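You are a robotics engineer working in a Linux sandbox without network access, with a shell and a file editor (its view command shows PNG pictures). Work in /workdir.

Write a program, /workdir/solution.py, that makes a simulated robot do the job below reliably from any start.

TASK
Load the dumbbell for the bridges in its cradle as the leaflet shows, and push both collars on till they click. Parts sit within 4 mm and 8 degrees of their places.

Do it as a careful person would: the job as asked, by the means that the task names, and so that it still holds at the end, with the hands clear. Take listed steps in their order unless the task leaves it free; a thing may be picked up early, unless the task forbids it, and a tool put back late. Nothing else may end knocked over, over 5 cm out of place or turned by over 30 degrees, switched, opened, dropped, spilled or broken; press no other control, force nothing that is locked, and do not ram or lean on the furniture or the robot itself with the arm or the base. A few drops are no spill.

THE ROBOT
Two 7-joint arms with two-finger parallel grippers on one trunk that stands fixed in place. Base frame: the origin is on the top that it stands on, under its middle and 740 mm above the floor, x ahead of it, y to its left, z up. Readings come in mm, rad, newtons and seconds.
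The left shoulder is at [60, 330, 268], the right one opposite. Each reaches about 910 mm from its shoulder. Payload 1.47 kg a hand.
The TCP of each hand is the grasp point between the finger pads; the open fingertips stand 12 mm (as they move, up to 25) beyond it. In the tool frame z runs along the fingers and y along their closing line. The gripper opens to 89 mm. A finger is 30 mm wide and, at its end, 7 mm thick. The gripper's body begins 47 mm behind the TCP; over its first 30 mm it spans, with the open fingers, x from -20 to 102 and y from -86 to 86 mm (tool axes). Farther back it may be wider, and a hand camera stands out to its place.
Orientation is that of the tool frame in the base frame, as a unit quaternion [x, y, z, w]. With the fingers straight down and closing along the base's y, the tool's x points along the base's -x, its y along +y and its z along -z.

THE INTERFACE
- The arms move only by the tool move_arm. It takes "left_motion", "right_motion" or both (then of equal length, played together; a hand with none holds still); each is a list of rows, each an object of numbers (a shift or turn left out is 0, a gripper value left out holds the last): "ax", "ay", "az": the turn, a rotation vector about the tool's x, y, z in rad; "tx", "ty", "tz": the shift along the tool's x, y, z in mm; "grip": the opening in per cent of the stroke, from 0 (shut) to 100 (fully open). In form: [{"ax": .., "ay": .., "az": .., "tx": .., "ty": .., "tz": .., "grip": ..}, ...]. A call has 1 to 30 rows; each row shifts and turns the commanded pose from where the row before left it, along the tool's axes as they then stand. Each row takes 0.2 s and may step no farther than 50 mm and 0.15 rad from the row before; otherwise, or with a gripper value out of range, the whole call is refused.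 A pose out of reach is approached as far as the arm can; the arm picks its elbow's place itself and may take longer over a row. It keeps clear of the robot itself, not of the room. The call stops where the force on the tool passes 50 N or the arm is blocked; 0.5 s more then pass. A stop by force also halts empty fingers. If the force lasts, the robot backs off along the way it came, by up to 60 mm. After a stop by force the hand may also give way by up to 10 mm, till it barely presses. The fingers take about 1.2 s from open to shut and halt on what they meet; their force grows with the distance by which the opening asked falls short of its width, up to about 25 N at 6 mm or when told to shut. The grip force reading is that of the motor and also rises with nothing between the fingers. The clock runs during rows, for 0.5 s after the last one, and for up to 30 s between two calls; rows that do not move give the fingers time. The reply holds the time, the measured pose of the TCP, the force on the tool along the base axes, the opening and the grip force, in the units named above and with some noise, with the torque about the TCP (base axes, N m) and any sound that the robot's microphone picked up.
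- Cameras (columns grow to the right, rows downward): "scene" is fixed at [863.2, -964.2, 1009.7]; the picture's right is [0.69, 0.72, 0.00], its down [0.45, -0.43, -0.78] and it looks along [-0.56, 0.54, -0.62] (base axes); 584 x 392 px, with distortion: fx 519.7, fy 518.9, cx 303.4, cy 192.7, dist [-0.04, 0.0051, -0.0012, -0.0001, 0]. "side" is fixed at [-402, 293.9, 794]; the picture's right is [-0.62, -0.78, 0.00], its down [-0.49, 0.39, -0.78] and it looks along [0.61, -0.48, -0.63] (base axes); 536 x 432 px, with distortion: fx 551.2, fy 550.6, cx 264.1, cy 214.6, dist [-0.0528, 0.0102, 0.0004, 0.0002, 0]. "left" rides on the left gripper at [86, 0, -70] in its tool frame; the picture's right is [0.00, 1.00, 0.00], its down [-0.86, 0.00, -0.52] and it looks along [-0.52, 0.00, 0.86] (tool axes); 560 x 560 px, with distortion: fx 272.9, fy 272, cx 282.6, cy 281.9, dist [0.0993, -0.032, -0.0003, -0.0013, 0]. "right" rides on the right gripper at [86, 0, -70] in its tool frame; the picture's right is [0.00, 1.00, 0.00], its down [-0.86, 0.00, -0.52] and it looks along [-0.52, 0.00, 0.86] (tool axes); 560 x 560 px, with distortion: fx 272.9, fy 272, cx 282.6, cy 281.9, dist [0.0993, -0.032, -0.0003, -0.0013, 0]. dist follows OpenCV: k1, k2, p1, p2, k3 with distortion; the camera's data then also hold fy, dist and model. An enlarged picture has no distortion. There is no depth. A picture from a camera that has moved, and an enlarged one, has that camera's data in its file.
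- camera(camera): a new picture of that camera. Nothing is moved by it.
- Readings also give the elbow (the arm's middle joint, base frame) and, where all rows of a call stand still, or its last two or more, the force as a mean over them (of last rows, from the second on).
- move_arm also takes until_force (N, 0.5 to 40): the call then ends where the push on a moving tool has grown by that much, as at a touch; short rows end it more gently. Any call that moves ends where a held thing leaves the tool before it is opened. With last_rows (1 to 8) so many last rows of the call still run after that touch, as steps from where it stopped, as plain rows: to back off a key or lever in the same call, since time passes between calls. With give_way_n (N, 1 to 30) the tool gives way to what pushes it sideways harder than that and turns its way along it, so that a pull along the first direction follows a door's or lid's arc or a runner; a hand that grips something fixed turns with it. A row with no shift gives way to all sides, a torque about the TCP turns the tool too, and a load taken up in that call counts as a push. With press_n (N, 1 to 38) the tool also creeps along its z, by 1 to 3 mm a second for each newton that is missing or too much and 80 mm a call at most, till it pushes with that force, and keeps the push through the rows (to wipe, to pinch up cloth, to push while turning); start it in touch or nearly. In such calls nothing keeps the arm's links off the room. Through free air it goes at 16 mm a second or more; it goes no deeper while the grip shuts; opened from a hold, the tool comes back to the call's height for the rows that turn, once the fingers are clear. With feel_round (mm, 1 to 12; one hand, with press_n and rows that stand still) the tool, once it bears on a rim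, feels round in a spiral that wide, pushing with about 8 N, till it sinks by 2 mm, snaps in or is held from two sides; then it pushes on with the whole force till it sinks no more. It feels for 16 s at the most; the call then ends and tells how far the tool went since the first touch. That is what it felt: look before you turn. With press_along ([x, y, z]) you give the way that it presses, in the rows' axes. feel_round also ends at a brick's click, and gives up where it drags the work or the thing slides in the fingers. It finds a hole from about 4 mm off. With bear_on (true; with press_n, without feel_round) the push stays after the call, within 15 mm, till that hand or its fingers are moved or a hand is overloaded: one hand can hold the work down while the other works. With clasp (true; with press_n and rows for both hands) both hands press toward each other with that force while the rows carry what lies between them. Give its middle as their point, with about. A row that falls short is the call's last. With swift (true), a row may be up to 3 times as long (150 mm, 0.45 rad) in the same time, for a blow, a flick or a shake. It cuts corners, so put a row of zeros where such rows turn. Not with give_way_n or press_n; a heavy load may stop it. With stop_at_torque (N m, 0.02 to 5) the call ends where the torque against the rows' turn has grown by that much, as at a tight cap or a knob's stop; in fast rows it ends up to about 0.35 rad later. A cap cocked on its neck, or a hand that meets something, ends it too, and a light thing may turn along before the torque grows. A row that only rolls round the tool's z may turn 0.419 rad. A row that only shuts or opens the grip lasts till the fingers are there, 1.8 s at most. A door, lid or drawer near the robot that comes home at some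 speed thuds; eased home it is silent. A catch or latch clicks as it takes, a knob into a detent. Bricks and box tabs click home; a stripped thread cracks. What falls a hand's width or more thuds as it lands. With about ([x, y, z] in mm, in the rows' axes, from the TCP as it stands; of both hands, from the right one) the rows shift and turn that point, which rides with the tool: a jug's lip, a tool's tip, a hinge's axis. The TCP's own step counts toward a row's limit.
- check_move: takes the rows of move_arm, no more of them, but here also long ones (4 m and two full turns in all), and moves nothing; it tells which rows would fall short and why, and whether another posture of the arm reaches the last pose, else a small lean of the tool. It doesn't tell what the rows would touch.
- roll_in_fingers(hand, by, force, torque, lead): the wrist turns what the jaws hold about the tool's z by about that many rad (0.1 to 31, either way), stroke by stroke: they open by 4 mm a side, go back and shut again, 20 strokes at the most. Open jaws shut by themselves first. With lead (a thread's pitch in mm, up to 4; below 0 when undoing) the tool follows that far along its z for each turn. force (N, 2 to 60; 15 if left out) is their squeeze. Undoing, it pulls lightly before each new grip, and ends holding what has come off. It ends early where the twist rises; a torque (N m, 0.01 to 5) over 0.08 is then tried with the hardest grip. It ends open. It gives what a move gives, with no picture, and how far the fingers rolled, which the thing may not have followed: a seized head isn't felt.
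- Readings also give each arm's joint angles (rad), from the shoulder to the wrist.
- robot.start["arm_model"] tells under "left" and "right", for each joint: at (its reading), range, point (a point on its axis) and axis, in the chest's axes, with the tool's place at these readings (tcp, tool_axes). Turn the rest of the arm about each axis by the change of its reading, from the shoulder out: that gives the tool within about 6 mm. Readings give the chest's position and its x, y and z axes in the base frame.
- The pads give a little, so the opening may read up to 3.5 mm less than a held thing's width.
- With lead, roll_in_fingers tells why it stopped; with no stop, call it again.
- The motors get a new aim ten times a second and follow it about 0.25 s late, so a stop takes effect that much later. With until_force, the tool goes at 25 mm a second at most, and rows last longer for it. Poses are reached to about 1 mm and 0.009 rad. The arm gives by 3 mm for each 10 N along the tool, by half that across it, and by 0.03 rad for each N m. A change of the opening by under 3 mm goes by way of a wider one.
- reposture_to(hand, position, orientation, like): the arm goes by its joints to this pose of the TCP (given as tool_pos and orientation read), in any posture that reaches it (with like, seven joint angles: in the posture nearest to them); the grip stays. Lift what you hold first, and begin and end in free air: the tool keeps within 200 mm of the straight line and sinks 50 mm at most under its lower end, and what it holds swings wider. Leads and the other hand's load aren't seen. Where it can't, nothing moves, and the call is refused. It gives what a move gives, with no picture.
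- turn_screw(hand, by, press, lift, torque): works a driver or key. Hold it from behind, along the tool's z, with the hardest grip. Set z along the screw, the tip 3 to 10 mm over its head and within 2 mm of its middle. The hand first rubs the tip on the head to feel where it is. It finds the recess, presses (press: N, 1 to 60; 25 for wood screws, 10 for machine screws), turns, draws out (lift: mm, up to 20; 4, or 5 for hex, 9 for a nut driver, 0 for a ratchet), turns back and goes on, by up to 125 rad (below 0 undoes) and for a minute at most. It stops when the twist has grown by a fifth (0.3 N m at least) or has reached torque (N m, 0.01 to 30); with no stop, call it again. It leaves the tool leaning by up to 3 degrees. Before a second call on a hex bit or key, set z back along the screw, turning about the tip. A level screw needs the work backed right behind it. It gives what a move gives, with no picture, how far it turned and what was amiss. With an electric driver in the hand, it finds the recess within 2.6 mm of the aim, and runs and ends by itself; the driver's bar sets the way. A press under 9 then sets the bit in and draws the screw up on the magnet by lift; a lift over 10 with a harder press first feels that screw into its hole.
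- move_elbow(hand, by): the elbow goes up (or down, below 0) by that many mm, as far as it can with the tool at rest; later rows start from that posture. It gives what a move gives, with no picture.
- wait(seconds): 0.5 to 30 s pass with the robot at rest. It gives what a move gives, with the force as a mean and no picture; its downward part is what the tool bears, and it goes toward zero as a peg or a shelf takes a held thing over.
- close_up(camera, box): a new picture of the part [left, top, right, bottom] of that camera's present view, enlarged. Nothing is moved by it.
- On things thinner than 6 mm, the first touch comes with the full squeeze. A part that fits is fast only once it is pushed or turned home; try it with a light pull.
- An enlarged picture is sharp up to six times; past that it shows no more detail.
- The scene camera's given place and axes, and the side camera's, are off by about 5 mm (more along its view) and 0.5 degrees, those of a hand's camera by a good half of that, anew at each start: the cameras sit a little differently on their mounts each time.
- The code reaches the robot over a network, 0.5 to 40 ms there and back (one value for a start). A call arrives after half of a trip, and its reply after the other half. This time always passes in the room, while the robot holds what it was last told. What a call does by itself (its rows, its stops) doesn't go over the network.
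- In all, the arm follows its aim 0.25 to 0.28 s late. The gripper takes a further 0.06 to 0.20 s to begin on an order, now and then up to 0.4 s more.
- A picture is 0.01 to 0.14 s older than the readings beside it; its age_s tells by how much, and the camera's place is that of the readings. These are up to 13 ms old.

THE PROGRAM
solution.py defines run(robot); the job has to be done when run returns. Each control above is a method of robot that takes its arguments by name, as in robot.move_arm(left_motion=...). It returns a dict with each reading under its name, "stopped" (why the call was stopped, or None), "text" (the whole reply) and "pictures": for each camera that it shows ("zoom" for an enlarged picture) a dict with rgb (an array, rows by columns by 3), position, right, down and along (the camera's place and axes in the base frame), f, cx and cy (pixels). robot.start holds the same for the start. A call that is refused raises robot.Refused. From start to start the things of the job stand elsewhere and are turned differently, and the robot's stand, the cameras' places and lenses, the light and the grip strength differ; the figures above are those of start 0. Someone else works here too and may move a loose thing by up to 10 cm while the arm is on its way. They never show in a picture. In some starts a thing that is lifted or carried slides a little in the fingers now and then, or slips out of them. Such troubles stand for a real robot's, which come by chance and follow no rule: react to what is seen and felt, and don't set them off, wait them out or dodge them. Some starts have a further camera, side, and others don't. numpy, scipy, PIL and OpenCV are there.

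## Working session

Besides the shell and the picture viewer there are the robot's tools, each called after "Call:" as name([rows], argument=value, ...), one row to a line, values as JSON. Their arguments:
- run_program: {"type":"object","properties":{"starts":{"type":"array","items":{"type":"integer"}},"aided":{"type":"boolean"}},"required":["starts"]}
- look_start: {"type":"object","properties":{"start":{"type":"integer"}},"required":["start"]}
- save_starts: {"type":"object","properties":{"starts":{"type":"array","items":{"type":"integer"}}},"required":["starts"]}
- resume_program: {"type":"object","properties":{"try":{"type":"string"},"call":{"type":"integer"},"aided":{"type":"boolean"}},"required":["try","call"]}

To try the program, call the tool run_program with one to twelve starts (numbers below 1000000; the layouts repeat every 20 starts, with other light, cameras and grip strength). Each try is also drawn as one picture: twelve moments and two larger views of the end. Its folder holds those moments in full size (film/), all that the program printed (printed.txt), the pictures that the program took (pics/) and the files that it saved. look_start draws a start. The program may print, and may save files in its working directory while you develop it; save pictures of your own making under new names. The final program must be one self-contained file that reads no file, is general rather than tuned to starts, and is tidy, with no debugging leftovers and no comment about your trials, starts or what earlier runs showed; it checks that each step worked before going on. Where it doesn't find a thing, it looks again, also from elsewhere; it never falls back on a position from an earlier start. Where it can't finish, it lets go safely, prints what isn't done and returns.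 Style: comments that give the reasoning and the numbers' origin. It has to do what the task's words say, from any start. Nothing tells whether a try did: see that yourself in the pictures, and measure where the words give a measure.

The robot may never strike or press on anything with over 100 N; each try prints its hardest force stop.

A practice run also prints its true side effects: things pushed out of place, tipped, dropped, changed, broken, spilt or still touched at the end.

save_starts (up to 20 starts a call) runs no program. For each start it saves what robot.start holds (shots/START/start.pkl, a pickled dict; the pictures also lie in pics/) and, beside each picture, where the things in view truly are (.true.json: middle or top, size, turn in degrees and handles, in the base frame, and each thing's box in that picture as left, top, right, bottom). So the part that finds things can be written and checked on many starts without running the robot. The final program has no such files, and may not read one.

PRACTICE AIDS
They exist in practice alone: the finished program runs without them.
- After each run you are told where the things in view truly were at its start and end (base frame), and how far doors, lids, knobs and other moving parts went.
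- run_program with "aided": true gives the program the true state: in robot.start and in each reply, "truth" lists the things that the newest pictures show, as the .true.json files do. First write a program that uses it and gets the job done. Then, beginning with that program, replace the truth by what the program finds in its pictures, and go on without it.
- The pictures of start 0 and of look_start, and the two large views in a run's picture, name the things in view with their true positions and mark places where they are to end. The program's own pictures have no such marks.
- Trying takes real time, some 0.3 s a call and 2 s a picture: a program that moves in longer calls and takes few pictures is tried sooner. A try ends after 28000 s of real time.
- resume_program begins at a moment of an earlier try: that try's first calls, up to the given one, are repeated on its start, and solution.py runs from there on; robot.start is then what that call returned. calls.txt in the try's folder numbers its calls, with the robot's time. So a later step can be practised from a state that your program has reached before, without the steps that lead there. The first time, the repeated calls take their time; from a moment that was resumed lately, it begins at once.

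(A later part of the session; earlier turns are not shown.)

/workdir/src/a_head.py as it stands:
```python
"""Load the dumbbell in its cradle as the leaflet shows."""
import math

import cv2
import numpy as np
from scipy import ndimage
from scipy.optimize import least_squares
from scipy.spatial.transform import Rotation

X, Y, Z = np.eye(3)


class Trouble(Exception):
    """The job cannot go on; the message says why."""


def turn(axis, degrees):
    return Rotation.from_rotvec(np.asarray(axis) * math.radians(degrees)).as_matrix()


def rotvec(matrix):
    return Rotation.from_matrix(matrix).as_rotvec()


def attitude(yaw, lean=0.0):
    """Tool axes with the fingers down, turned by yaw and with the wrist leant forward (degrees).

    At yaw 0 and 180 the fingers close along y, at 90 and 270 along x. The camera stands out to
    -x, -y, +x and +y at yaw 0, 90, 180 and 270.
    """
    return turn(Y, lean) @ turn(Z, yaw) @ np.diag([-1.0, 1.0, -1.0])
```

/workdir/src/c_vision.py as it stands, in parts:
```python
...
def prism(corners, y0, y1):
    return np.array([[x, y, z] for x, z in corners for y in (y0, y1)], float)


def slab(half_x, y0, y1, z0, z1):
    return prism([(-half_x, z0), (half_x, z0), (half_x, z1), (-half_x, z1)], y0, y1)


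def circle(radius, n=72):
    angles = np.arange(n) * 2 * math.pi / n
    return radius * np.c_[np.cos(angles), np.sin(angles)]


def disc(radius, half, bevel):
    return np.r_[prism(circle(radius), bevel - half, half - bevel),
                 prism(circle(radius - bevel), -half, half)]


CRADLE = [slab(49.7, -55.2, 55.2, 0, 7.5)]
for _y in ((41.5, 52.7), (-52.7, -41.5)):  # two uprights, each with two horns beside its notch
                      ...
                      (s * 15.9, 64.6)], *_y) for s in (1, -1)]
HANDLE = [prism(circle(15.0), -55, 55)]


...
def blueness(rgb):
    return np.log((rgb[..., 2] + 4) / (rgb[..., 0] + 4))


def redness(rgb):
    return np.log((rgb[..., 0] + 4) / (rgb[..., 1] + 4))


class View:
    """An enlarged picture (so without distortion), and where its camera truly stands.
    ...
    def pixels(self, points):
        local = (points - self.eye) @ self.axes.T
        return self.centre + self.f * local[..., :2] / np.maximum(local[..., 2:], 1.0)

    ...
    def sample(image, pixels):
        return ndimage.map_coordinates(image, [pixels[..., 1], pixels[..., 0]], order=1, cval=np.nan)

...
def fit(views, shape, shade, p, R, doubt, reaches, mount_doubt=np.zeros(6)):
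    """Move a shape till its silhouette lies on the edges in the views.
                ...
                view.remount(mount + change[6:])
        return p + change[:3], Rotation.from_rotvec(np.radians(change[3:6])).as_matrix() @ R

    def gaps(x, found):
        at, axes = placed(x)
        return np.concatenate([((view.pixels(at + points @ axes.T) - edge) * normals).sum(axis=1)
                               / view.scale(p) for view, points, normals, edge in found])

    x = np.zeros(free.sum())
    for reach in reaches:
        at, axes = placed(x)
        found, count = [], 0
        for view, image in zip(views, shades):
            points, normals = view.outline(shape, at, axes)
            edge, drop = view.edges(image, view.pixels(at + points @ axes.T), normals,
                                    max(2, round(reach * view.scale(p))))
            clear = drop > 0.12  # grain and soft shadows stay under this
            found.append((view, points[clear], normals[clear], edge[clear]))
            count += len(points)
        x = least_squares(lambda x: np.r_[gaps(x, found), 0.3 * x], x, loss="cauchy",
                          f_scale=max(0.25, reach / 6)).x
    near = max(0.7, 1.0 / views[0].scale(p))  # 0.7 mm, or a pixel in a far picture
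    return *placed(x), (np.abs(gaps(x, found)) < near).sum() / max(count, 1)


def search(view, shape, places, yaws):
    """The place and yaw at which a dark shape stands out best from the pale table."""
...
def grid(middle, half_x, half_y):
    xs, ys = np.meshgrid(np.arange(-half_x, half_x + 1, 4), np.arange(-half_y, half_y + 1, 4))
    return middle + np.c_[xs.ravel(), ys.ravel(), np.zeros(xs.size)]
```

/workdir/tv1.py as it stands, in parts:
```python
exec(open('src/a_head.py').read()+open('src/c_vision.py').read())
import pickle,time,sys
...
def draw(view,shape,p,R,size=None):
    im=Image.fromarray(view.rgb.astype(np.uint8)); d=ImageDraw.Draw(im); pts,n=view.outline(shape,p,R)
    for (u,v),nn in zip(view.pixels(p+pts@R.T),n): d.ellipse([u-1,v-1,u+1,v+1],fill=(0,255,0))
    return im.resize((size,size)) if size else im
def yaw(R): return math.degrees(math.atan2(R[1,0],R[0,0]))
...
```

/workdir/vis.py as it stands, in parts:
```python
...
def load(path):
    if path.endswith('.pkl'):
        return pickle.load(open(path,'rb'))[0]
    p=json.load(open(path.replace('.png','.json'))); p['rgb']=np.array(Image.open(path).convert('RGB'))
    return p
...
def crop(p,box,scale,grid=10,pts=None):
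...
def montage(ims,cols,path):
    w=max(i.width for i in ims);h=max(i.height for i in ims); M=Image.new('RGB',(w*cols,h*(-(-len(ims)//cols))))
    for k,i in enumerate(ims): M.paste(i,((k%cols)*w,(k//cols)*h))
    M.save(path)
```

View /workdir/tmp/a.png

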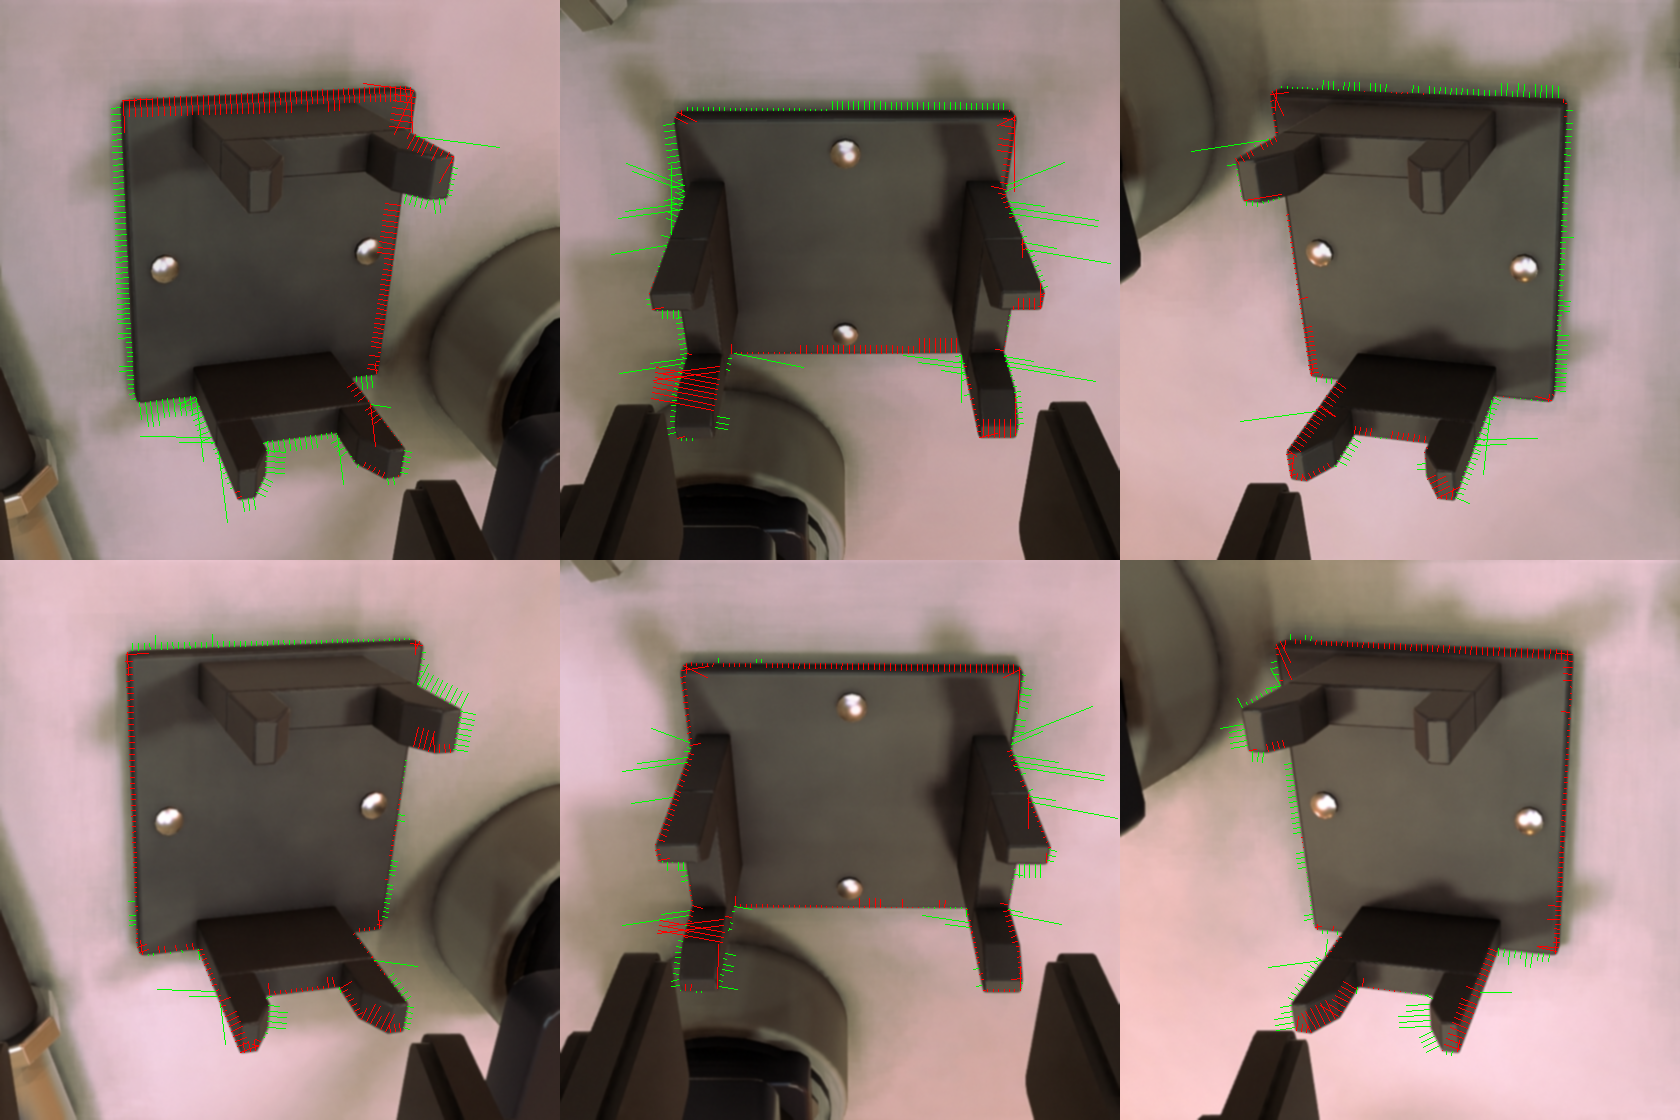

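```bash
cd /workdir; python - <<'E'
s=open('src/c_vision.py').read()
a=s.index("CRADLE = [slab"); b=s.index("HANDLE =")
s=s[:a]+'''CRADLE = [slab(50, -56, 56, 0, 6)]
for _y in ((41.6, 52.9), (-52.9, -41.6)):  # two uprights, each with two horns beside its notch
    CRADLE += [slab(27.7, *_y, 6, 45.8)]
    CRADLE += [prism([(s * 16.2, 45.8), (s * 27.7, 45.8), (s * 27.7, 74.2), (s * 22.2, 74.2),
                      (s * 16.2, 64.7)], *_y) for s in (1, -1)]
'''+s[b:]
s=s.replace('''        x = least_squares(lambda x: np.r_[gaps(x, found), 0.3 * x], x, loss="cauchy",
                          f_scale=max(0.25, reach / 6)).x
''','''        soft = max(0.3, reach / 5)  # wider gaps than this count less and less: they are other edges
        x = least_squares(lambda x: np.r_[soft * np.arcsinh(gaps(x, found) / soft), trust * x], x).x
''')
s=s.replace('''    x = np.zeros(free.sum())
''','''    x = np.zeros(free.sum())
    trust = 1.2 if free[6:].any() else 0.3  # a view's points share its pose's noise, 0.25 mm
''')
open('src/c_vision.py','w').write(s)
E
python tv1.py | cut -c1-120
cat > tv3.py <<'E'
exec(open('tv1.py').read().split("if __name__")[0])
M=pickle.load(open('tmp/mounts.pkl','rb'))
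ims=[]
for s in (0,2,3,4,11,12,16,17,33,54):
    d=pickle.load(open('runs/013_start%s/views.pkl'%s,'rb')); t0=time.time()
    m,C,RC=M[s,'left']
    v=View(d['survey'][0],m); bar=[t for t in d['T'] if 'bar' in t['name']][0]; by=(bar['yaw']+90)%180-90
    p,R=search(v,HANDLE,grid(C+[125,0,20.5],70,160),range(-90,90,6))
    p1,R1,sh=fit([v],HANDLE,darkness,p,R,[6,6,0,0,0,6],[5,3,2])
    v2=View(d['bar'][0],m)
    p2,R2,sh2=fit([v2],HANDLE,darkness,p1,R1,[6,6,0,0,0,6],[5,3,2,1.5])
    p3,R3,sh3=fit([v2],HANDLE,darkness,p1,R1,[6,6,10,0,0,6],[5,3,2,1.5])
    print(s,p-bar['centre'],round(yaw(R)-by),p1-bar['centre'],round(yaw(R1)-by,1),round(sh,2),'|',p2-bar['centre'],round(yaw(R2)-by,1),round(sh2,2),p3[2].round(1),'t',round(time.time()-t0,1))
    ims.append(draw(v2,HANDLE,p2,R2).crop((150,0,410,560)))
montage(ims,5,'tmp/a.png')
E
python tv3.py
```

```text
0 -100 [ 122. -100.    0.] [121.14 -99.65   0.  ] 0.1 0.94 t 0.7
     left [124.21 -99.94   0.  ] -0.11 0.93 [ 0.42 -2.84 -4.5   1.59 -2.5   0.67] t 0.4
     right [ 124.42 -100.49    0.  ] 0.05 0.92 [-1.34  0.56  2.29  2.82 -1.22  0.41] t 0.4
2 -50 [126. -48.   0.] [123.78 -49.66   0.  ] 0.3 0.91 t 0.8
     left [125.25 -49.52   0.  ] 0.17 0.94 [-2.17 -1.01 -2.67  2.58  3.84  4.19] t 0.4
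     right [124.94 -49.78   0.  ] -0.12 0.95 [-2.27  0.07 -3.17 -0.3  -0.62  1.52] t 0.4
3 -150 [ 122. -144.    0.] [ 121.52 -146.13    0.  ] 0.0 0.9 t 0.8
     left [ 124.6  -149.71    0.  ] -0.09 0.95 [ 1.08 -1.01  2.72  7.15  5.85  3.38] t 0.3
     right [ 124.31 -150.12    0.  ] -0.26 0.94 [ 2.35 -0.26  4.4   0.23  1.29 -0.76] t 0.3
4 0 [126.   0.   0.] [126.41   0.12   0.  ] 0.1 0.95 t 0.7
     left [124.6   -0.47   0.  ] 0.02 0.93 [-0.68 -1.22  4.88 -3.12  1.87 -0.41] t 0.4
     right [124.95  -0.85   0.  ] -0.27 0.92 [-0.18 -0.68 -0.73 -1.55  0.42  0.58] t 0.4
11 0 [122.   4.   0.] [120.81   2.97   0.  ] -0.2 0.9 t 0.8
     left [124.55  -0.1    0.  ] -0.19 0.91 [ 1.38 -2.96 -2.79  2.32  2.95  1.24] t 0.5
     right [124.32  -0.21   0.  ] -0.46 0.92 [ 0.14  0.57 -1.   -1.49  2.19 -0.23] t 0.4
12 -50 [126. -52.   0.] [124.02 -50.39   0.  ] -0.4 0.79 t 0.9
     left [124.77 -49.83   0.  ] -0.24 0.93 [-0.21 -1.29 -7.03 -0.09 -2.51 -0.26] t 0.4
     right [124.87 -49.51   0.  ] 0.07 0.92 [-1.76 -1.21  1.41  2.12  0.08  3.5 ] t 0.5
16 -50 [126. -48.   0.] [126.08 -48.85   0.  ] -0.2 0.89 t 0.8
     left [124.54 -49.56   0.  ] -0.21 0.94 [ 1.03 -2.99  4.06 -5.13 -2.87  2.62] t 0.4
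     right [124.81 -50.19   0.  ] -0.23 0.94 [-1.39  2.82  0.27 -1.03  3.54  2.3 ] t 0.5
17 -100 [122. -96.   0.] [120.82 -98.01   0.  ] -0.2 0.9 t 0.8
     left [124.52 -99.63   0.  ] -0.25 0.93 [ 0.07 -2.27 -2.78  3.95  0.67 -0.49] t 0.4
     right [ 124.59 -100.25    0.  ] 0.18 0.93 [ 1.24 -0.87  6.41 -2.54  7.81  0.49] t 0.4
33 -50 [126. -48.   0.] [123.99 -46.4    0.  ] 0.1 0.91 t 0.9
     left [124.28 -49.68   0.  ] 0.15 0.95 [ 2.8   0.78 -1.4   3.51  1.09 -2.99] t 0.5
     right [123.88 -49.75   0.  ] 0.34 0.94 [-1.47  0.84  3.39  0.93  7.22  3.5 ] t 0.5
54 0 [130.   4.   0.] [128.99   3.83   0.  ] 0.4 0.88 t 0.8
     left [125.    -0.09   0.  ] 0.08 0.92 [ 1.81  0.41  0.62 -5.16  4.39  3.14] t 0.5
     right [124.45   0.21   0.  ] -0.08 0.93 [ 0.72 -1.96  1.14  0.53  0.59 -0.06] t 0.5
[-0.0032, -1.0, 0.0001]
0 [ 3.21 -1.94  0.5 ] 0 [ 0.44 -0.06  0.5 ] 0.1 0.94 | [0.27 4.34 0.5 ] 0.1 0.91 19.3 t 3.8
2 [3.25 3.48 0.5 ] 0 [1.2 1.6 0.5] 0.0 0.96 | [-0.5   4.78  0.5 ] -0.1 0.93 19.8 t 2.3
3 [ 3.6  -1.71  0.5 ] 2 [ 1.32 -0.45  0.5 ] -0.4 0.98 | [-1.06  4.45  0.5 ] -0.3 0.95 19.3 t 3.1
4 [3.6  0.53 0.5 ] 1 [0.78 0.63 0.5 ] -0.2 1.0 | [-0.24  2.86  0.5 ] -0.1 0.93 19.6 t 3.0
11 [1.55 5.9  0.5 ] 2 [-1.03  4.05  0.5 ] 2.5 0.87 | [-2.02  3.92  0.5 ] 2.5 0.91 19.5 t 2.9
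12 [3.77 1.17 0.5 ] 2 [1.   0.44 0.5 ] -0.3 0.94 | [0.48 4.53 0.5 ] -0.3 0.93 19.6 t 2.4
16 [1.54 0.44 0.5 ] 0 [1.6  0.82 0.5 ] 0.1 0.92 | [0.27 3.86 0.5 ] 0.1 0.93 19.7 t 2.4
17 [2.52 3.37 0.5 ] -1 [1.49 0.56 0.5 ] -0.2 0.99 | [-0.78  4.12  0.5 ] -0.2 0.88 18.3 t 3.0
33 [0.28 2.32 0.5 ] 0 [0.38 0.6  0.5 ] 0.6 1.0 | [-0.05  3.76  0.5 ] 0.4 0.94 19.1 t 3.3
54 [ 4.   -1.09  0.5 ] 2 [1.33 0.52 0.5 ] 0.5 0.94 | [-0.05  2.88  0.5 ] 0.5 0.94 19.7 t 3.1
```

View /workdir/tmp/a.png

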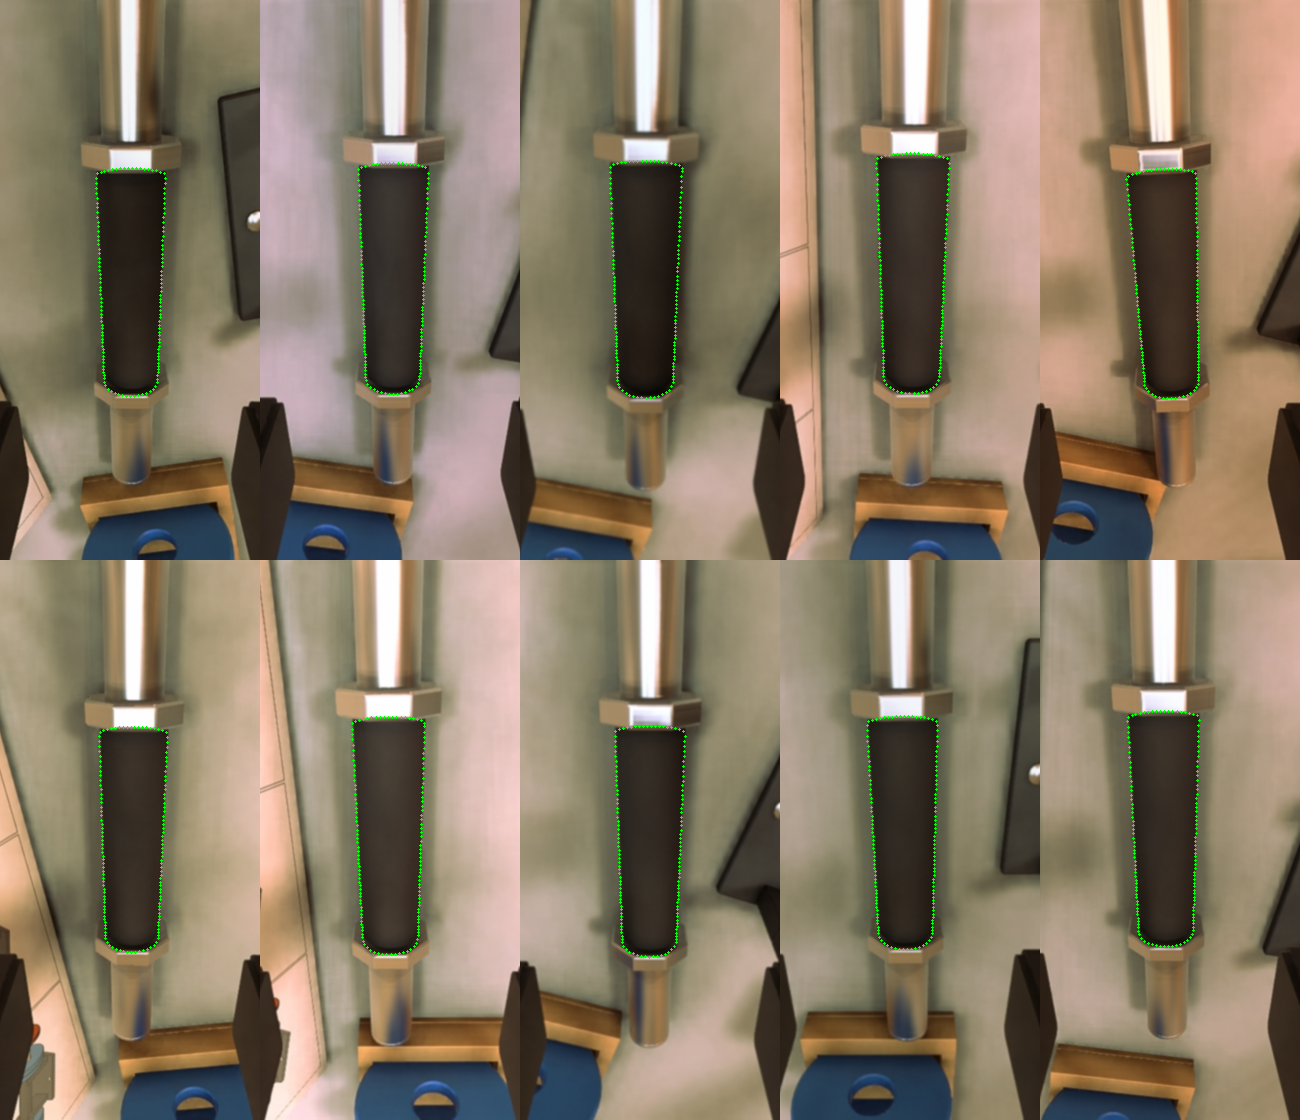

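```bash
cd /workdir; python - <<'E'
s=open('src/c_vision.py').read()
s=s.replace('''HANDLE = [prism(circle(15.0), -55, 55)]
''','''# The bar's dark handle. The shiny hexagons at its ends mirror it, so the dark reaches to their tops.
HANDLE = [np.r_[prism(circle(15.2), -46, 46), prism([(-11, 20.5), (11, 20.5)], -55, 55)]]
''')
open('src/c_vision.py','w').write(s)
E
python tv3.py
cat > tv4.py <<'E'
exec(open('tv1.py').read().split("if __name__")[0])
M=pickle.load(open('tmp/mounts.pkl','rb'))
ims=[]
K={'large':(48,5.5,blueness),'small':(38,4.5,redness),'collar':(22,10,redness)}
for kind,(r,h,shade) in K.items():
  E=[]
  for s in (0,2,3,4,11,12,16,17,33,54):
    d=pickle.load(open('runs/013_start%s/views.pkl'%s,'rb')); t0=time.time()
    for hand,sd in(('left',1),('right',-1)):
        m,C,RC=M[s,hand]
        P=sorted([np.array(t['centre']) for t in d['T'] if kind in t['name'] and (t['centre'][1]-C[1])*sd>0],key=lambda c:abs(c[1]-C[1]))[0]
        v=View(d[hand+'_'+kind][0],m); S=[disc(r,h,1.8)]
        p,R,sh=fit([v],S,shade,P+[2,1,-2],np.eye(3),[6,6,6,3,0,3],[5,3,1.5,1.5])
        E.append([*(p-P),p[0],p[2],*np.degrees(rotvec(R))[[0,2]],sh])
        if s in(0,3,11) and hand=='left': ims.append(draw(v,S,p,R,480))
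  E=np.array(E); print(kind,'\n',E.mean(0),'\n',E.std(0),'\n',E.min(0),'\n',E.max(0))
montage(ims,3,'tmp/a.png')
E
python tv4.py
```

```text
0 [ 3.21 -1.94  0.5 ] 0 [1.68 0.05 0.5 ] -0.1 0.64 | [-1.   -1.76  0.5 ] 0.2 0.86 17.8 t 3.6
2 [ 3.25 -0.52  0.5 ] 0 [1.88 1.12 0.5 ] -0.3 0.81 | [ 0.82 -1.12  0.5 ] -0.0 0.86 17.8 t 2.9
3 [3.6  2.29 0.5 ] 2 [2.48 1.95 0.5 ] -0.5 0.58 | [ 0.55 -1.11  0.5 ] -0.4 0.86 17.5 t 3.6
4 [ 3.6  -3.47  0.5 ] 1 [ 0.9  -1.23  0.5 ] -0.2 0.92 | [ 0.29 -2.39  0.5 ] 0.1 0.85 17.6 t 3.2
11 [ 1.55 -2.1   0.5 ] 2 [ 0.8  -1.06  0.5 ] 2.3 0.91 | [-0.06 -1.97  0.5 ] 2.5 0.87 18.0 t 3.4
12 [3.77 1.17 0.5 ] 2 [1.23 0.13 0.5 ] -0.2 0.92 | [-0.45 -1.62  0.5 ] -0.4 0.85 18.0 t 3.2
16 [1.54 0.44 0.5 ] 0 [ 1.61 -0.35  0.5 ] 0.1 0.92 | [ 0.24 -2.    0.5 ] -0.0 0.86 18.0 t 3.6
17 [2.52 3.37 0.5 ] -1 [3.53 0.96 0.5 ] -0.1 0.58 | [ 1.02 -0.88  0.5 ] -0.1 0.85 16.9 t 4.3
33 [ 4.28 -1.68  0.5 ] 0 [ 2.23 -0.    0.5 ] 0.6 0.6 | [-0.07 -1.78  0.5 ] 0.5 0.87 17.3 t 3.6
54 [ 4.   -1.09  0.5 ] 2 [ 1.59 -0.73  0.5 ] 0.3 0.91 | [ 0.97 -2.49  0.5 ] 0.6 0.87 17.6 t 2.8
large 
 [  0.23   0.01  -0.4  247.93  52.6    0.08   0.01   1.  ] 
 [0.45 0.46 0.28 0.25 0.28 0.12 0.18 0.  ] 
 [ -0.42  -0.99  -0.98 247.41  52.02  -0.15  -0.23   1.  ] 
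 [  1.17   0.74   0.08 248.36  53.08   0.31   0.34   1.  ]
small 
 [  2.85  -0.04   2.32 247.85  45.32   0.12  -0.04   0.95] 
 [2.17 0.46 1.92 1.56 1.92 0.27 0.23 0.02] 
 [  0.8   -1.06   0.64 244.21  43.64  -0.26  -0.46   0.9 ] 
 [  8.45   0.88   7.12 251.45  50.12   0.85   0.39   0.99]
collar 
 [  0.13   0.    -0.73 243.13  36.27   0.17  -0.08   0.84] 
 [0.29 0.51 0.28 0.29 0.28 2.59 0.21 0.02] 
 [ -0.48  -0.77  -1.17 242.52  35.83  -2.69  -0.4    0.81] 
 [  0.59   1.14  -0.03 243.59  36.97   3.16   0.37   0.88]
```

View /workdir/tmp/a.png

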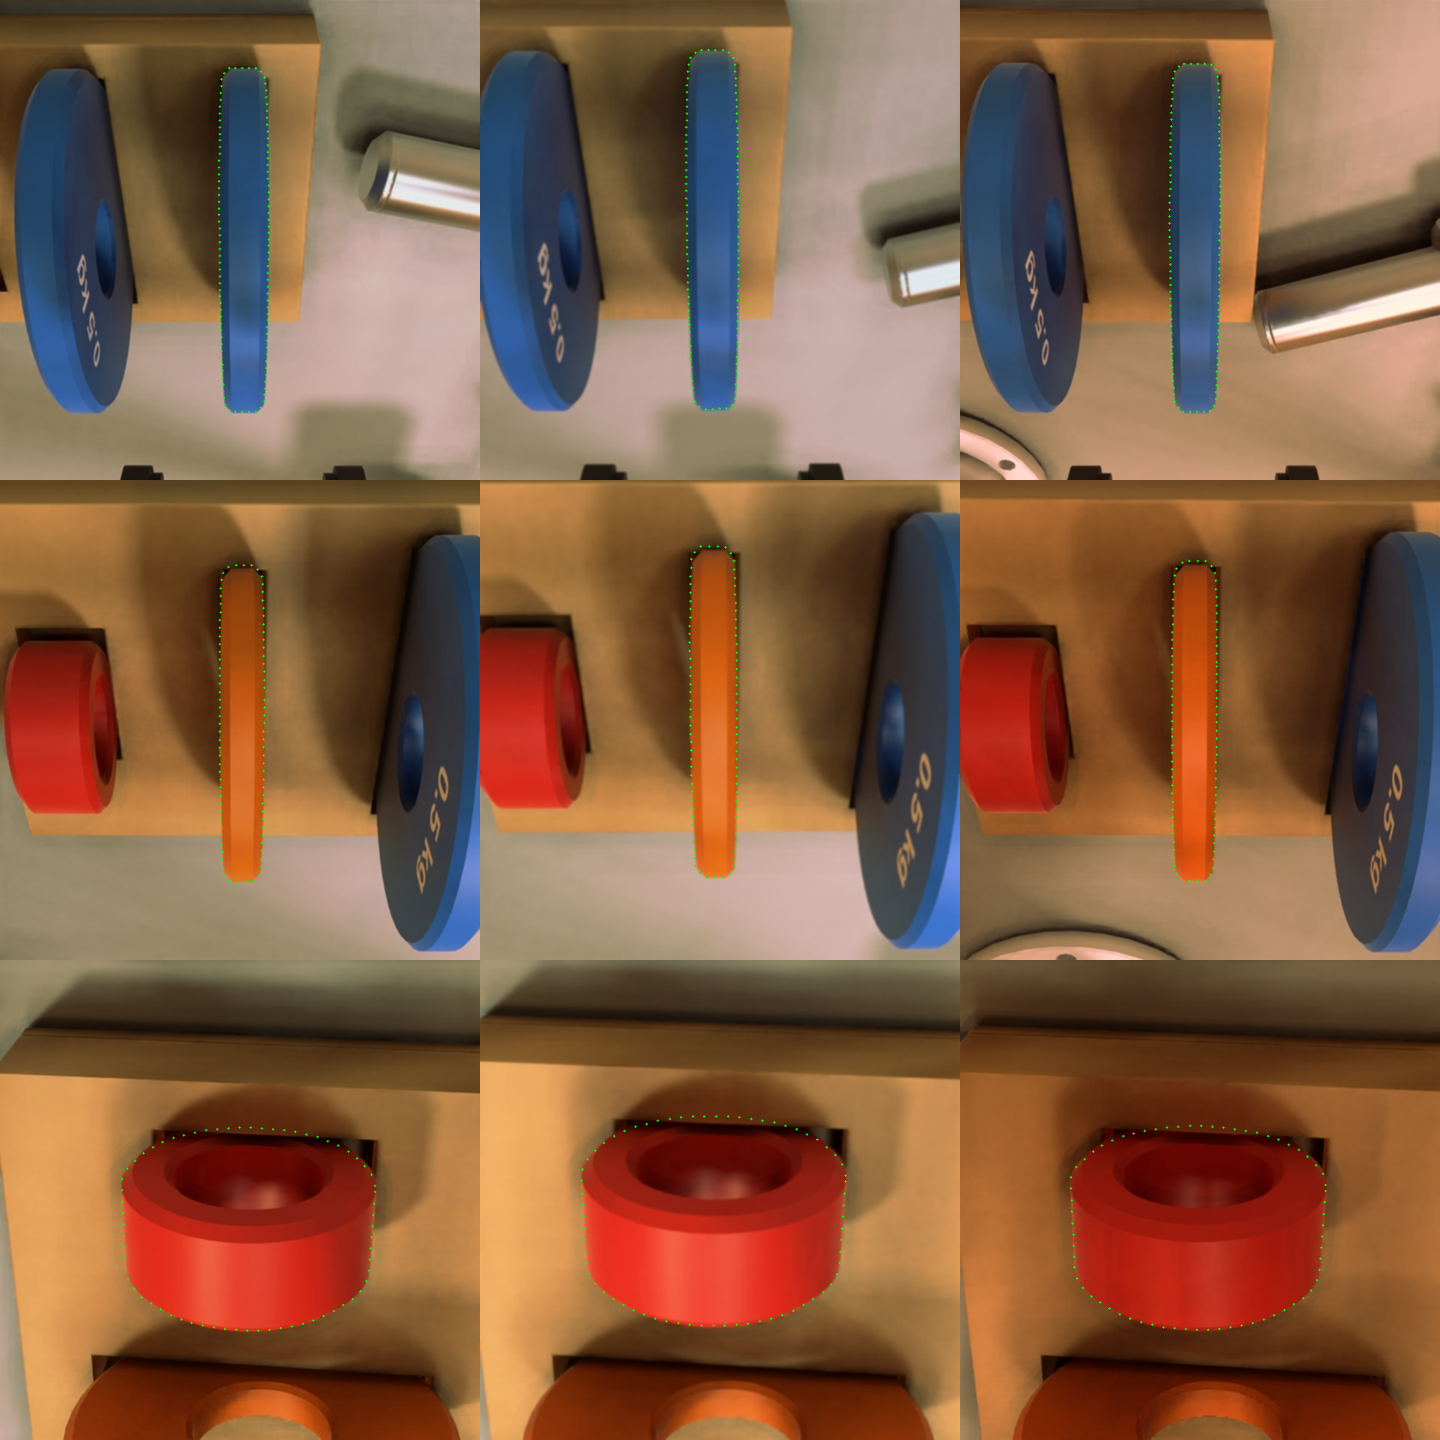

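```bash
cd /workdir; python - <<'E'
s=open('src/c_vision.py').read()
s=s.replace("prism(circle(15.2), -46, 46), prism([(-11, 20.5), (11, 20.5)], -55, 55)","prism(circle(15), -48, 48), prism([(-8, 18), (8, 18)], -56, 56)")
s=s.replace("(rgb[..., 2] + 4) / (rgb[..., 0] + 4)","(rgb[..., 2] + 40) / (rgb[..., 0] + 40)").replace("(rgb[..., 0] + 4) / (rgb[..., 1] + 4)","(rgb[..., 0] + 40) / (rgb[..., 1] + 40)")
open('src/c_vision.py','w').write(s)
E
python tv3.py; python tv4.py
```

```text
0 [ 3.21 -1.94  0.5 ] 0 [0.53 0.33 0.5 ] 0.1 0.89 | [-0.76 -0.41  0.5 ] 0.0 0.86 19.8 t 2.1
2 [3.25 3.48 0.5 ] 0 [1.2  1.67 0.5 ] 0.0 0.87 | [0.43 0.29 0.5 ] -0.0 0.86 20.5 t 1.8
3 [3.6  2.29 0.5 ] 2 [ 1.41 -0.32  0.5 ] -0.4 0.83 | [0.14 0.19 0.5 ] -0.3 0.88 20.1 t 2.1
4 [ 3.6  -3.47  0.5 ] 1 [ 0.88 -0.34  0.5 ] -0.1 0.88 | [ 0.12 -1.1   0.5 ] -0.2 0.87 20.0 t 2.0
11 [1.55 1.9  0.5 ] 2 [ 0.33 -0.09  0.5 ] 2.5 0.89 | [-0.47 -0.67  0.5 ] 2.4 0.86 20.4 t 2.0
12 [3.77 1.17 0.5 ] 2 [0.96 0.09 0.5 ] -0.3 0.91 | [-0.22 -0.33  0.5 ] -0.4 0.85 20.3 t 1.8
16 [1.54 0.44 0.5 ] 0 [1.57 0.02 0.5 ] 0.2 0.87 | [ 0.24 -0.64  0.5 ] 0.1 0.87 20.6 t 2.4
17 [2.52 3.37 0.5 ] -1 [1.19 1.08 0.5 ] -0.5 0.85 | [0.45 0.55 0.5 ] -0.2 0.84 18.9 t 2.2
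33 [0.28 2.32 0.5 ] 0 [0.32 0.18 0.5 ] 0.5 0.91 | [-0.07 -0.49  0.5 ] 0.3 0.86 19.9 t 2.0
54 [ 4.   -1.09  0.5 ] 2 [ 1.47 -0.26  0.5 ] 0.4 0.89 | [ 0.68 -1.13  0.5 ] 0.5 0.87 20.1 t 2.0
large 
 [  0.21  -0.01  -0.38 247.91  52.62   0.05  -0.01   1.  ] 
 [0.46 0.45 0.28 0.26 0.28 0.11 0.18 0.  ] 
 [ -0.48  -1.02  -0.85 247.41  52.15  -0.12  -0.24   1.  ] 
 [  1.12   0.74   0.12 248.37  53.12   0.25   0.31   1.  ]
small 
 [  0.98  -0.08   0.58 245.98  43.58   0.06  -0.08   0.97] 
 [0.49 0.41 0.43 1.82 0.43 0.37 0.22 0.02] 
 [  0.31  -0.85   0.05 243.55  43.05  -0.44  -0.41   0.94] 
 [  2.39   0.77   1.42 248.28  44.42   1.09   0.33   1.  ]
collar 
 [  0.17  -0.12  -0.43 243.17  36.57   0.09  -0.06   0.83] 
 [0.27 0.39 0.2  0.27 0.2  2.47 0.2  0.02] 
 [ -0.41  -0.79  -0.74 242.59  36.26  -4.85  -0.5    0.79] 
 [  0.59   0.84  -0.04 243.59  36.96   3.     0.45   0.87]
```

```bash
cd /workdir; cat > tv5.py <<'E'
exec(open('tv1.py').read().split("if __name__")[0])
M=pickle.load(open('tmp/mounts.pkl','rb'))
ims=[]
for s in (0,2,3,4,11,12,16,17,33,54):
    d=pickle.load(open('runs/013_start%s/views.pkl'%s,'rb')); t0=time.time()
    for hand,sd in(('left',1),('right',-1)):
        m,C,RC=M[s,hand]
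        v=View(d[hand+'_side'][0],m)
        px=v.pixels(grid(C+[70,sd*200,0],110,220))
        white=np.array([np.nanmedian(v.sample(v.rgb[...,c],px)) for c in range(3)])
        rgb=v.rgb*(140/white)
        u,b=redness(rgb),blueness(rgb)
        blue=b>0.35; red=(u>0.55)&(u>-0.72*b); orange=(u>0.36)&~red&(b<-0.7)
        out=(rgb*.4).astype(np.uint8); out[blue]=(0,0,255);out[red]=(255,0,0);out[orange]=(255,200,0)
        st=[]
        for t in d['T']:
            if (t['centre'][1]-C[1])*sd>200 and 'leaf' not in t['name']:
                r=t['size'][0]/2; a=np.radians(np.arange(20,140,5)); q=v.pixels(np.array(t['centre'])+np.c_[r*np.cos(a),0*a,r*np.sin(a)]*.99)
                st.append((t['name'][:2],np.percentile(v.sample(u,q),[10,90]),np.percentile(v.sample(b,q),[10,90])))
        q=v.pixels(grid(C+[160,sd*255,24],6,80)); st.append(('w',np.percentile(v.sample(u,q),[10,90]),np.percentile(v.sample(b,q),[10,90])))
        print(s,hand[0],white.astype(int),' '.join('%s u%s b%s'%x for x in st))
        ims.append(Image.fromarray(out).crop((100,60,460,340)))
montage(ims,4,'tmp/a.png')
E
python tv5.py
```

```text
0 l [164 144 113] la u[-0.51 -0.37] b[0.92 1.14] sm u[0.31 0.49] b[-1.18 -0.66] lo u[0.75 1.  ] b[-1.14 -0.81] w u[-0.07  0.19] b[-0.46  0.22]
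0 r [133 110  79] la u[-0.51 -0.31] b[0.75 1.07] sm u[0.44 0.54] b[-1.31 -0.83] lo u[0.63 1.03] b[-1.14 -0.71] w u[-0.06  0.2 ] b[-0.43  0.2 ]
2 l [169 143 131] la u[-0.56 -0.34] b[0.8  1.13] sm u[0.25 0.45] b[-1.23 -0.65] lo u[0.55 0.96] b[-1.09 -0.75] w u[-0.1   0.17] b[-0.5   0.23]
2 r [172 143 121] la u[-0.55 -0.29] b[0.75 1.16] sm u[0.3  0.49] b[-1.18 -0.65] lo u[0.58 0.99] b[-1.09 -0.68] w u[-0.09  0.18] b[-0.46  0.26]
3 l [179 157 127] la u[-0.52 -0.37] b[0.93 1.14] sm u[0.28 0.5 ] b[-1.25 -0.62] lo u[0.66 0.98] b[-1.1  -0.78] w u[-0.03  0.19] b[-0.46  0.19]
3 r [181 150 106] la u[-0.51 -0.27] b[0.8  1.13] sm u[0.21 0.49] b[-1.18 -0.49] lo u[0.51 0.97] b[-1.05 -0.55] w u[-0.11  0.15] b[-0.31  0.33]
4 l [147 119  93] la u[-0.54 -0.4 ] b[1.   1.19] sm u[0.35 0.5 ] b[-1.28 -0.69] lo u[0.66 0.99] b[-1.11 -0.78] w u[-0.12  0.17] b[-0.43  0.32]
4 r [165 132  95] la u[-0.53 -0.36] b[0.94 1.19] sm u[0.29 0.46] b[-1.17 -0.61] lo u[0.63 0.99] b[-1.06 -0.64] w u[-0.09  0.16] b[-0.38  0.33]
11 l [139 105  72] la u[-0.54 -0.39] b[0.98 1.2 ] sm u[0.43 0.55] b[-1.35 -0.8 ] lo u[0.64 1.01] b[-1.14 -0.76] w u[-0.07  0.17] b[-0.45  0.28]
11 r [148 119  86] la u[-0.55 -0.35] b[0.96 1.2 ] sm u[0.35 0.49] b[-1.21 -0.7 ] lo u[0.76 1.  ] b[-1.07 -0.76] w u[-0.1   0.18] b[-0.39  0.34]
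12 l [179 152 117] la u[-0.52 -0.39] b[0.93 1.17] sm u[0.26 0.49] b[-1.22 -0.56] lo u[0.58 0.98] b[-1.07 -0.71] w u[-0.06  0.16] b[-0.41  0.21]
12 r [142 113  84] la u[-0.51 -0.3 ] b[0.77 1.09] sm u[0.36 0.5 ] b[-1.22 -0.7 ] lo u[0.66 1.03] b[-1.17 -0.77] w u[-0.05  0.17] b[-0.41  0.25]
16 l [203 170 147] la u[-0.53 -0.39] b[0.81 1.1 ] sm u[0.17 0.44] b[-1.19 -0.52] lo u[0.52 0.93] b[-1.04 -0.68] w u[-0.12  0.17] b[-0.48  0.24]
16 r [150 124 100] la u[-0.55 -0.27] b[0.72 1.16] sm u[0.32 0.47] b[-1.22 -0.7 ] lo u[0.67 1.01] b[-1.14 -0.71] w u[-0.1   0.18] b[-0.46  0.24]
17 l [162 143 117] la u[-0.52 -0.37] b[0.94 1.14] sm u[0.31 0.5 ] b[-1.24 -0.63] lo u[0.64 0.99] b[-1.12 -0.79] w u[-0.06  0.19] b[-0.47  0.2 ]
17 r [154 130  98] la u[-0.52 -0.27] b[0.64 1.08] sm u[0.39 0.53] b[-1.21 -0.76] lo u[0.56 1.  ] b[-1.1  -0.65] w u[-0.09  0.17] b[-0.4   0.29]
33 l [156 136 107] la u[-0.53 -0.41] b[0.98 1.16] sm u[0.36 0.51] b[-1.28 -0.71] lo u[0.76 1.01] b[-1.11 -0.8 ] w u[-0.1   0.17] b[-0.44  0.3 ]
33 r [163 138 101] la u[-0.52 -0.34] b[0.85 1.1 ] sm u[0.37 0.52] b[-1.26 -0.75] lo u[0.71 1.01] b[-1.13 -0.73] w u[-0.09  0.2 ] b[-0.43  0.28]
54 l [132 110  84] la u[-0.55 -0.39] b[0.95 1.18] sm u[0.37 0.53] b[-1.31 -0.72] lo u[0.65 1.03] b[-1.17 -0.78] w u[-0.09  0.15] b[-0.42  0.3 ]
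54 r [130 106  75] la u[-0.54 -0.34] b[0.96 1.21] sm u[0.38 0.52] b[-1.27 -0.71] lo u[0.76 1.05] b[-1.16 -0.77] w u[-0.05  0.21] b[-0.42  0.27]
```

View /workdir/tmp/a.png

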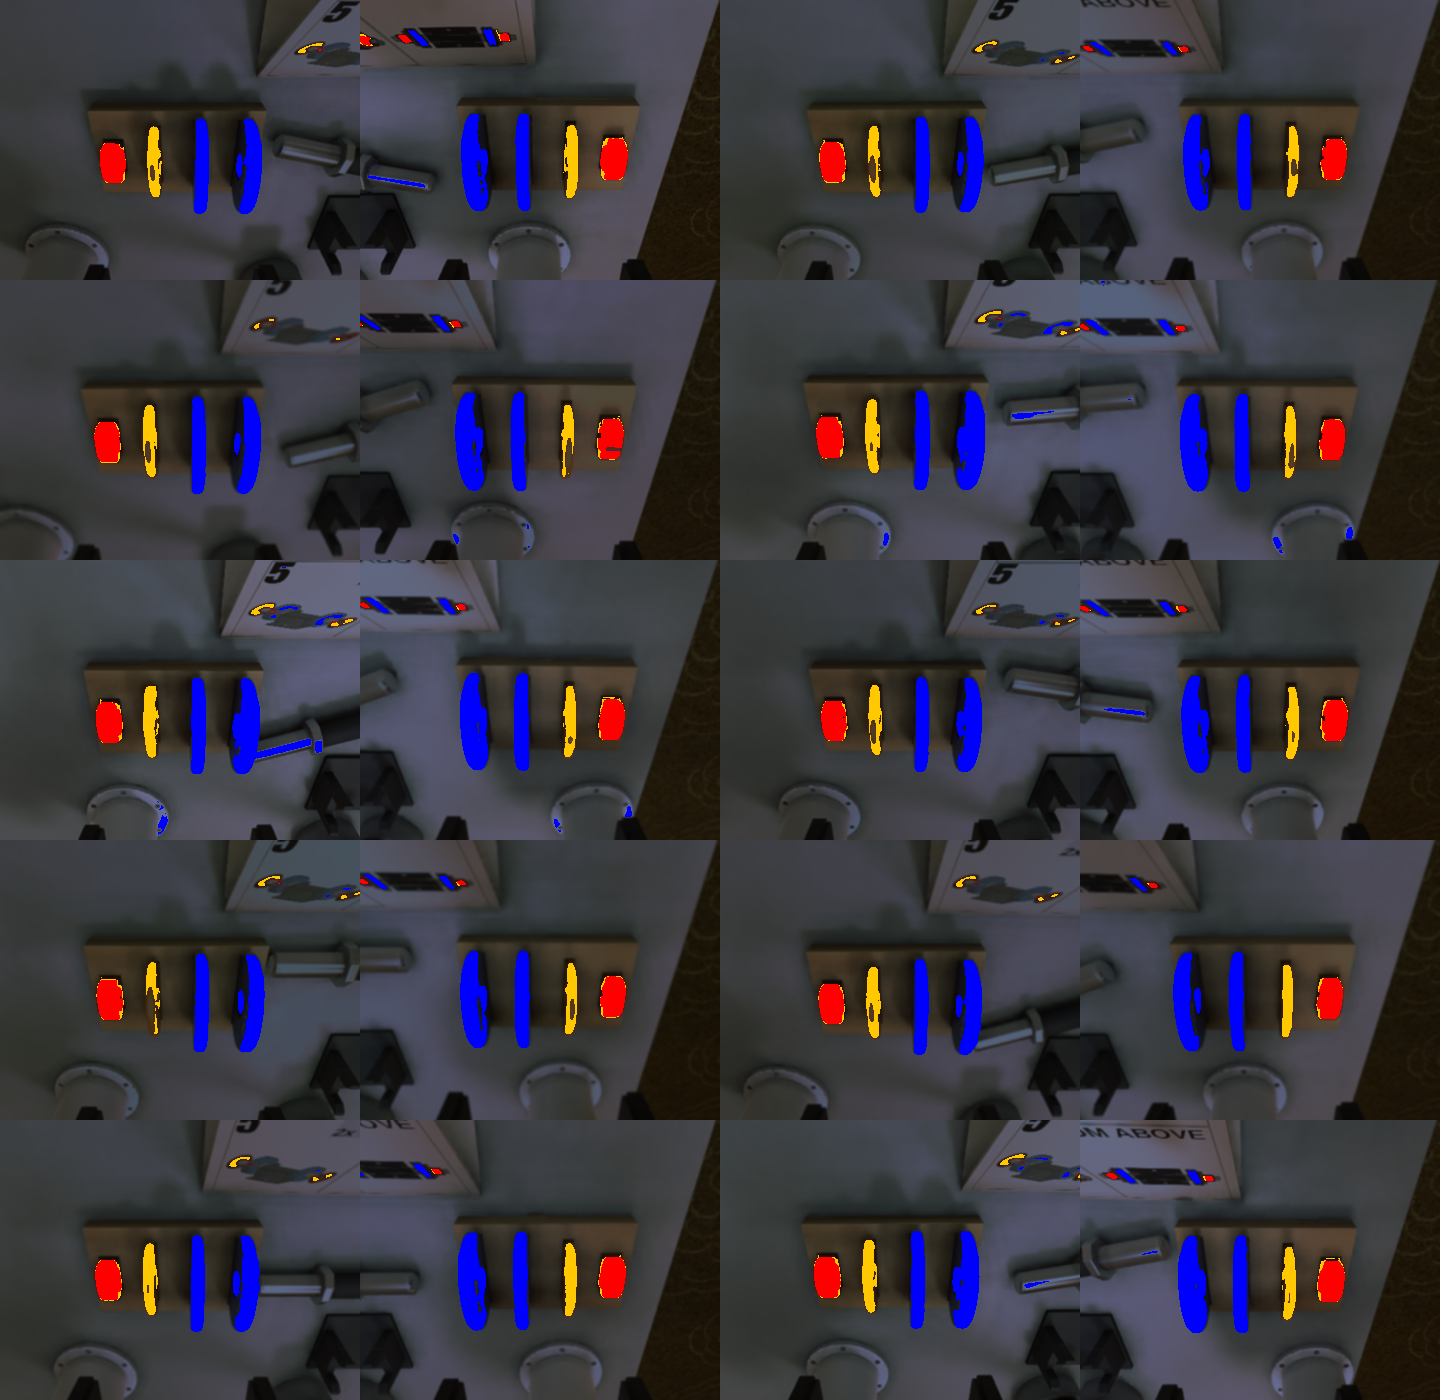

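```bash
cd /workdir; ls runs/002_start1 runs/003_start1 runs/002_start1/pics runs/003_start1/pics | head -80; ls tmp
```

```text
runs/002_start1:
pics

runs/002_start1/pics:
000_left.json
000_left.png
000_right.json
000_right.png
000_scene.json
000_scene.png
000_side.json
000_side.png

runs/003_start1:
calls.txt
film
film.png
leaf_a.pkl
leaf_a.png
leaf_b.pkl
leaf_b.png
pics
printed.txt
s1.pkl
s1.png
s2.pkl
s2.png
solution.py
v1.pkl
v1.png
v2.pkl
v2.png
v3.pkl
v3.png
v4.pkl
v4.png
v5.pkl
v5.png
v6.pkl
v6.png

runs/003_start1/pics:
000_left.json
000_left.png
000_right.json
000_right.png
000_scene.json
000_scene.png
000_side.json
000_side.png
001_zoom.json
001_zoom.png
002_zoom.json
002_zoom.png
004_left.json
004_left.png
006_left.json
006_left.png
008_left.json
008_left.png
011_left.json
011_left.png
013_left.json
013_left.png
017_right.json
017_right.png
018_scene.json
018_scene.png
019_side.json
019_side.png
a.png
b.png
m_left_0.png
m_left_1.png
m_right_0.png
m_right_1.png
m_scene_0.png
m_scene_1.png
m_side_0.png
m_side_1.png
mm.pkl
mounts.pkl
truth.txt
x4.npy
```

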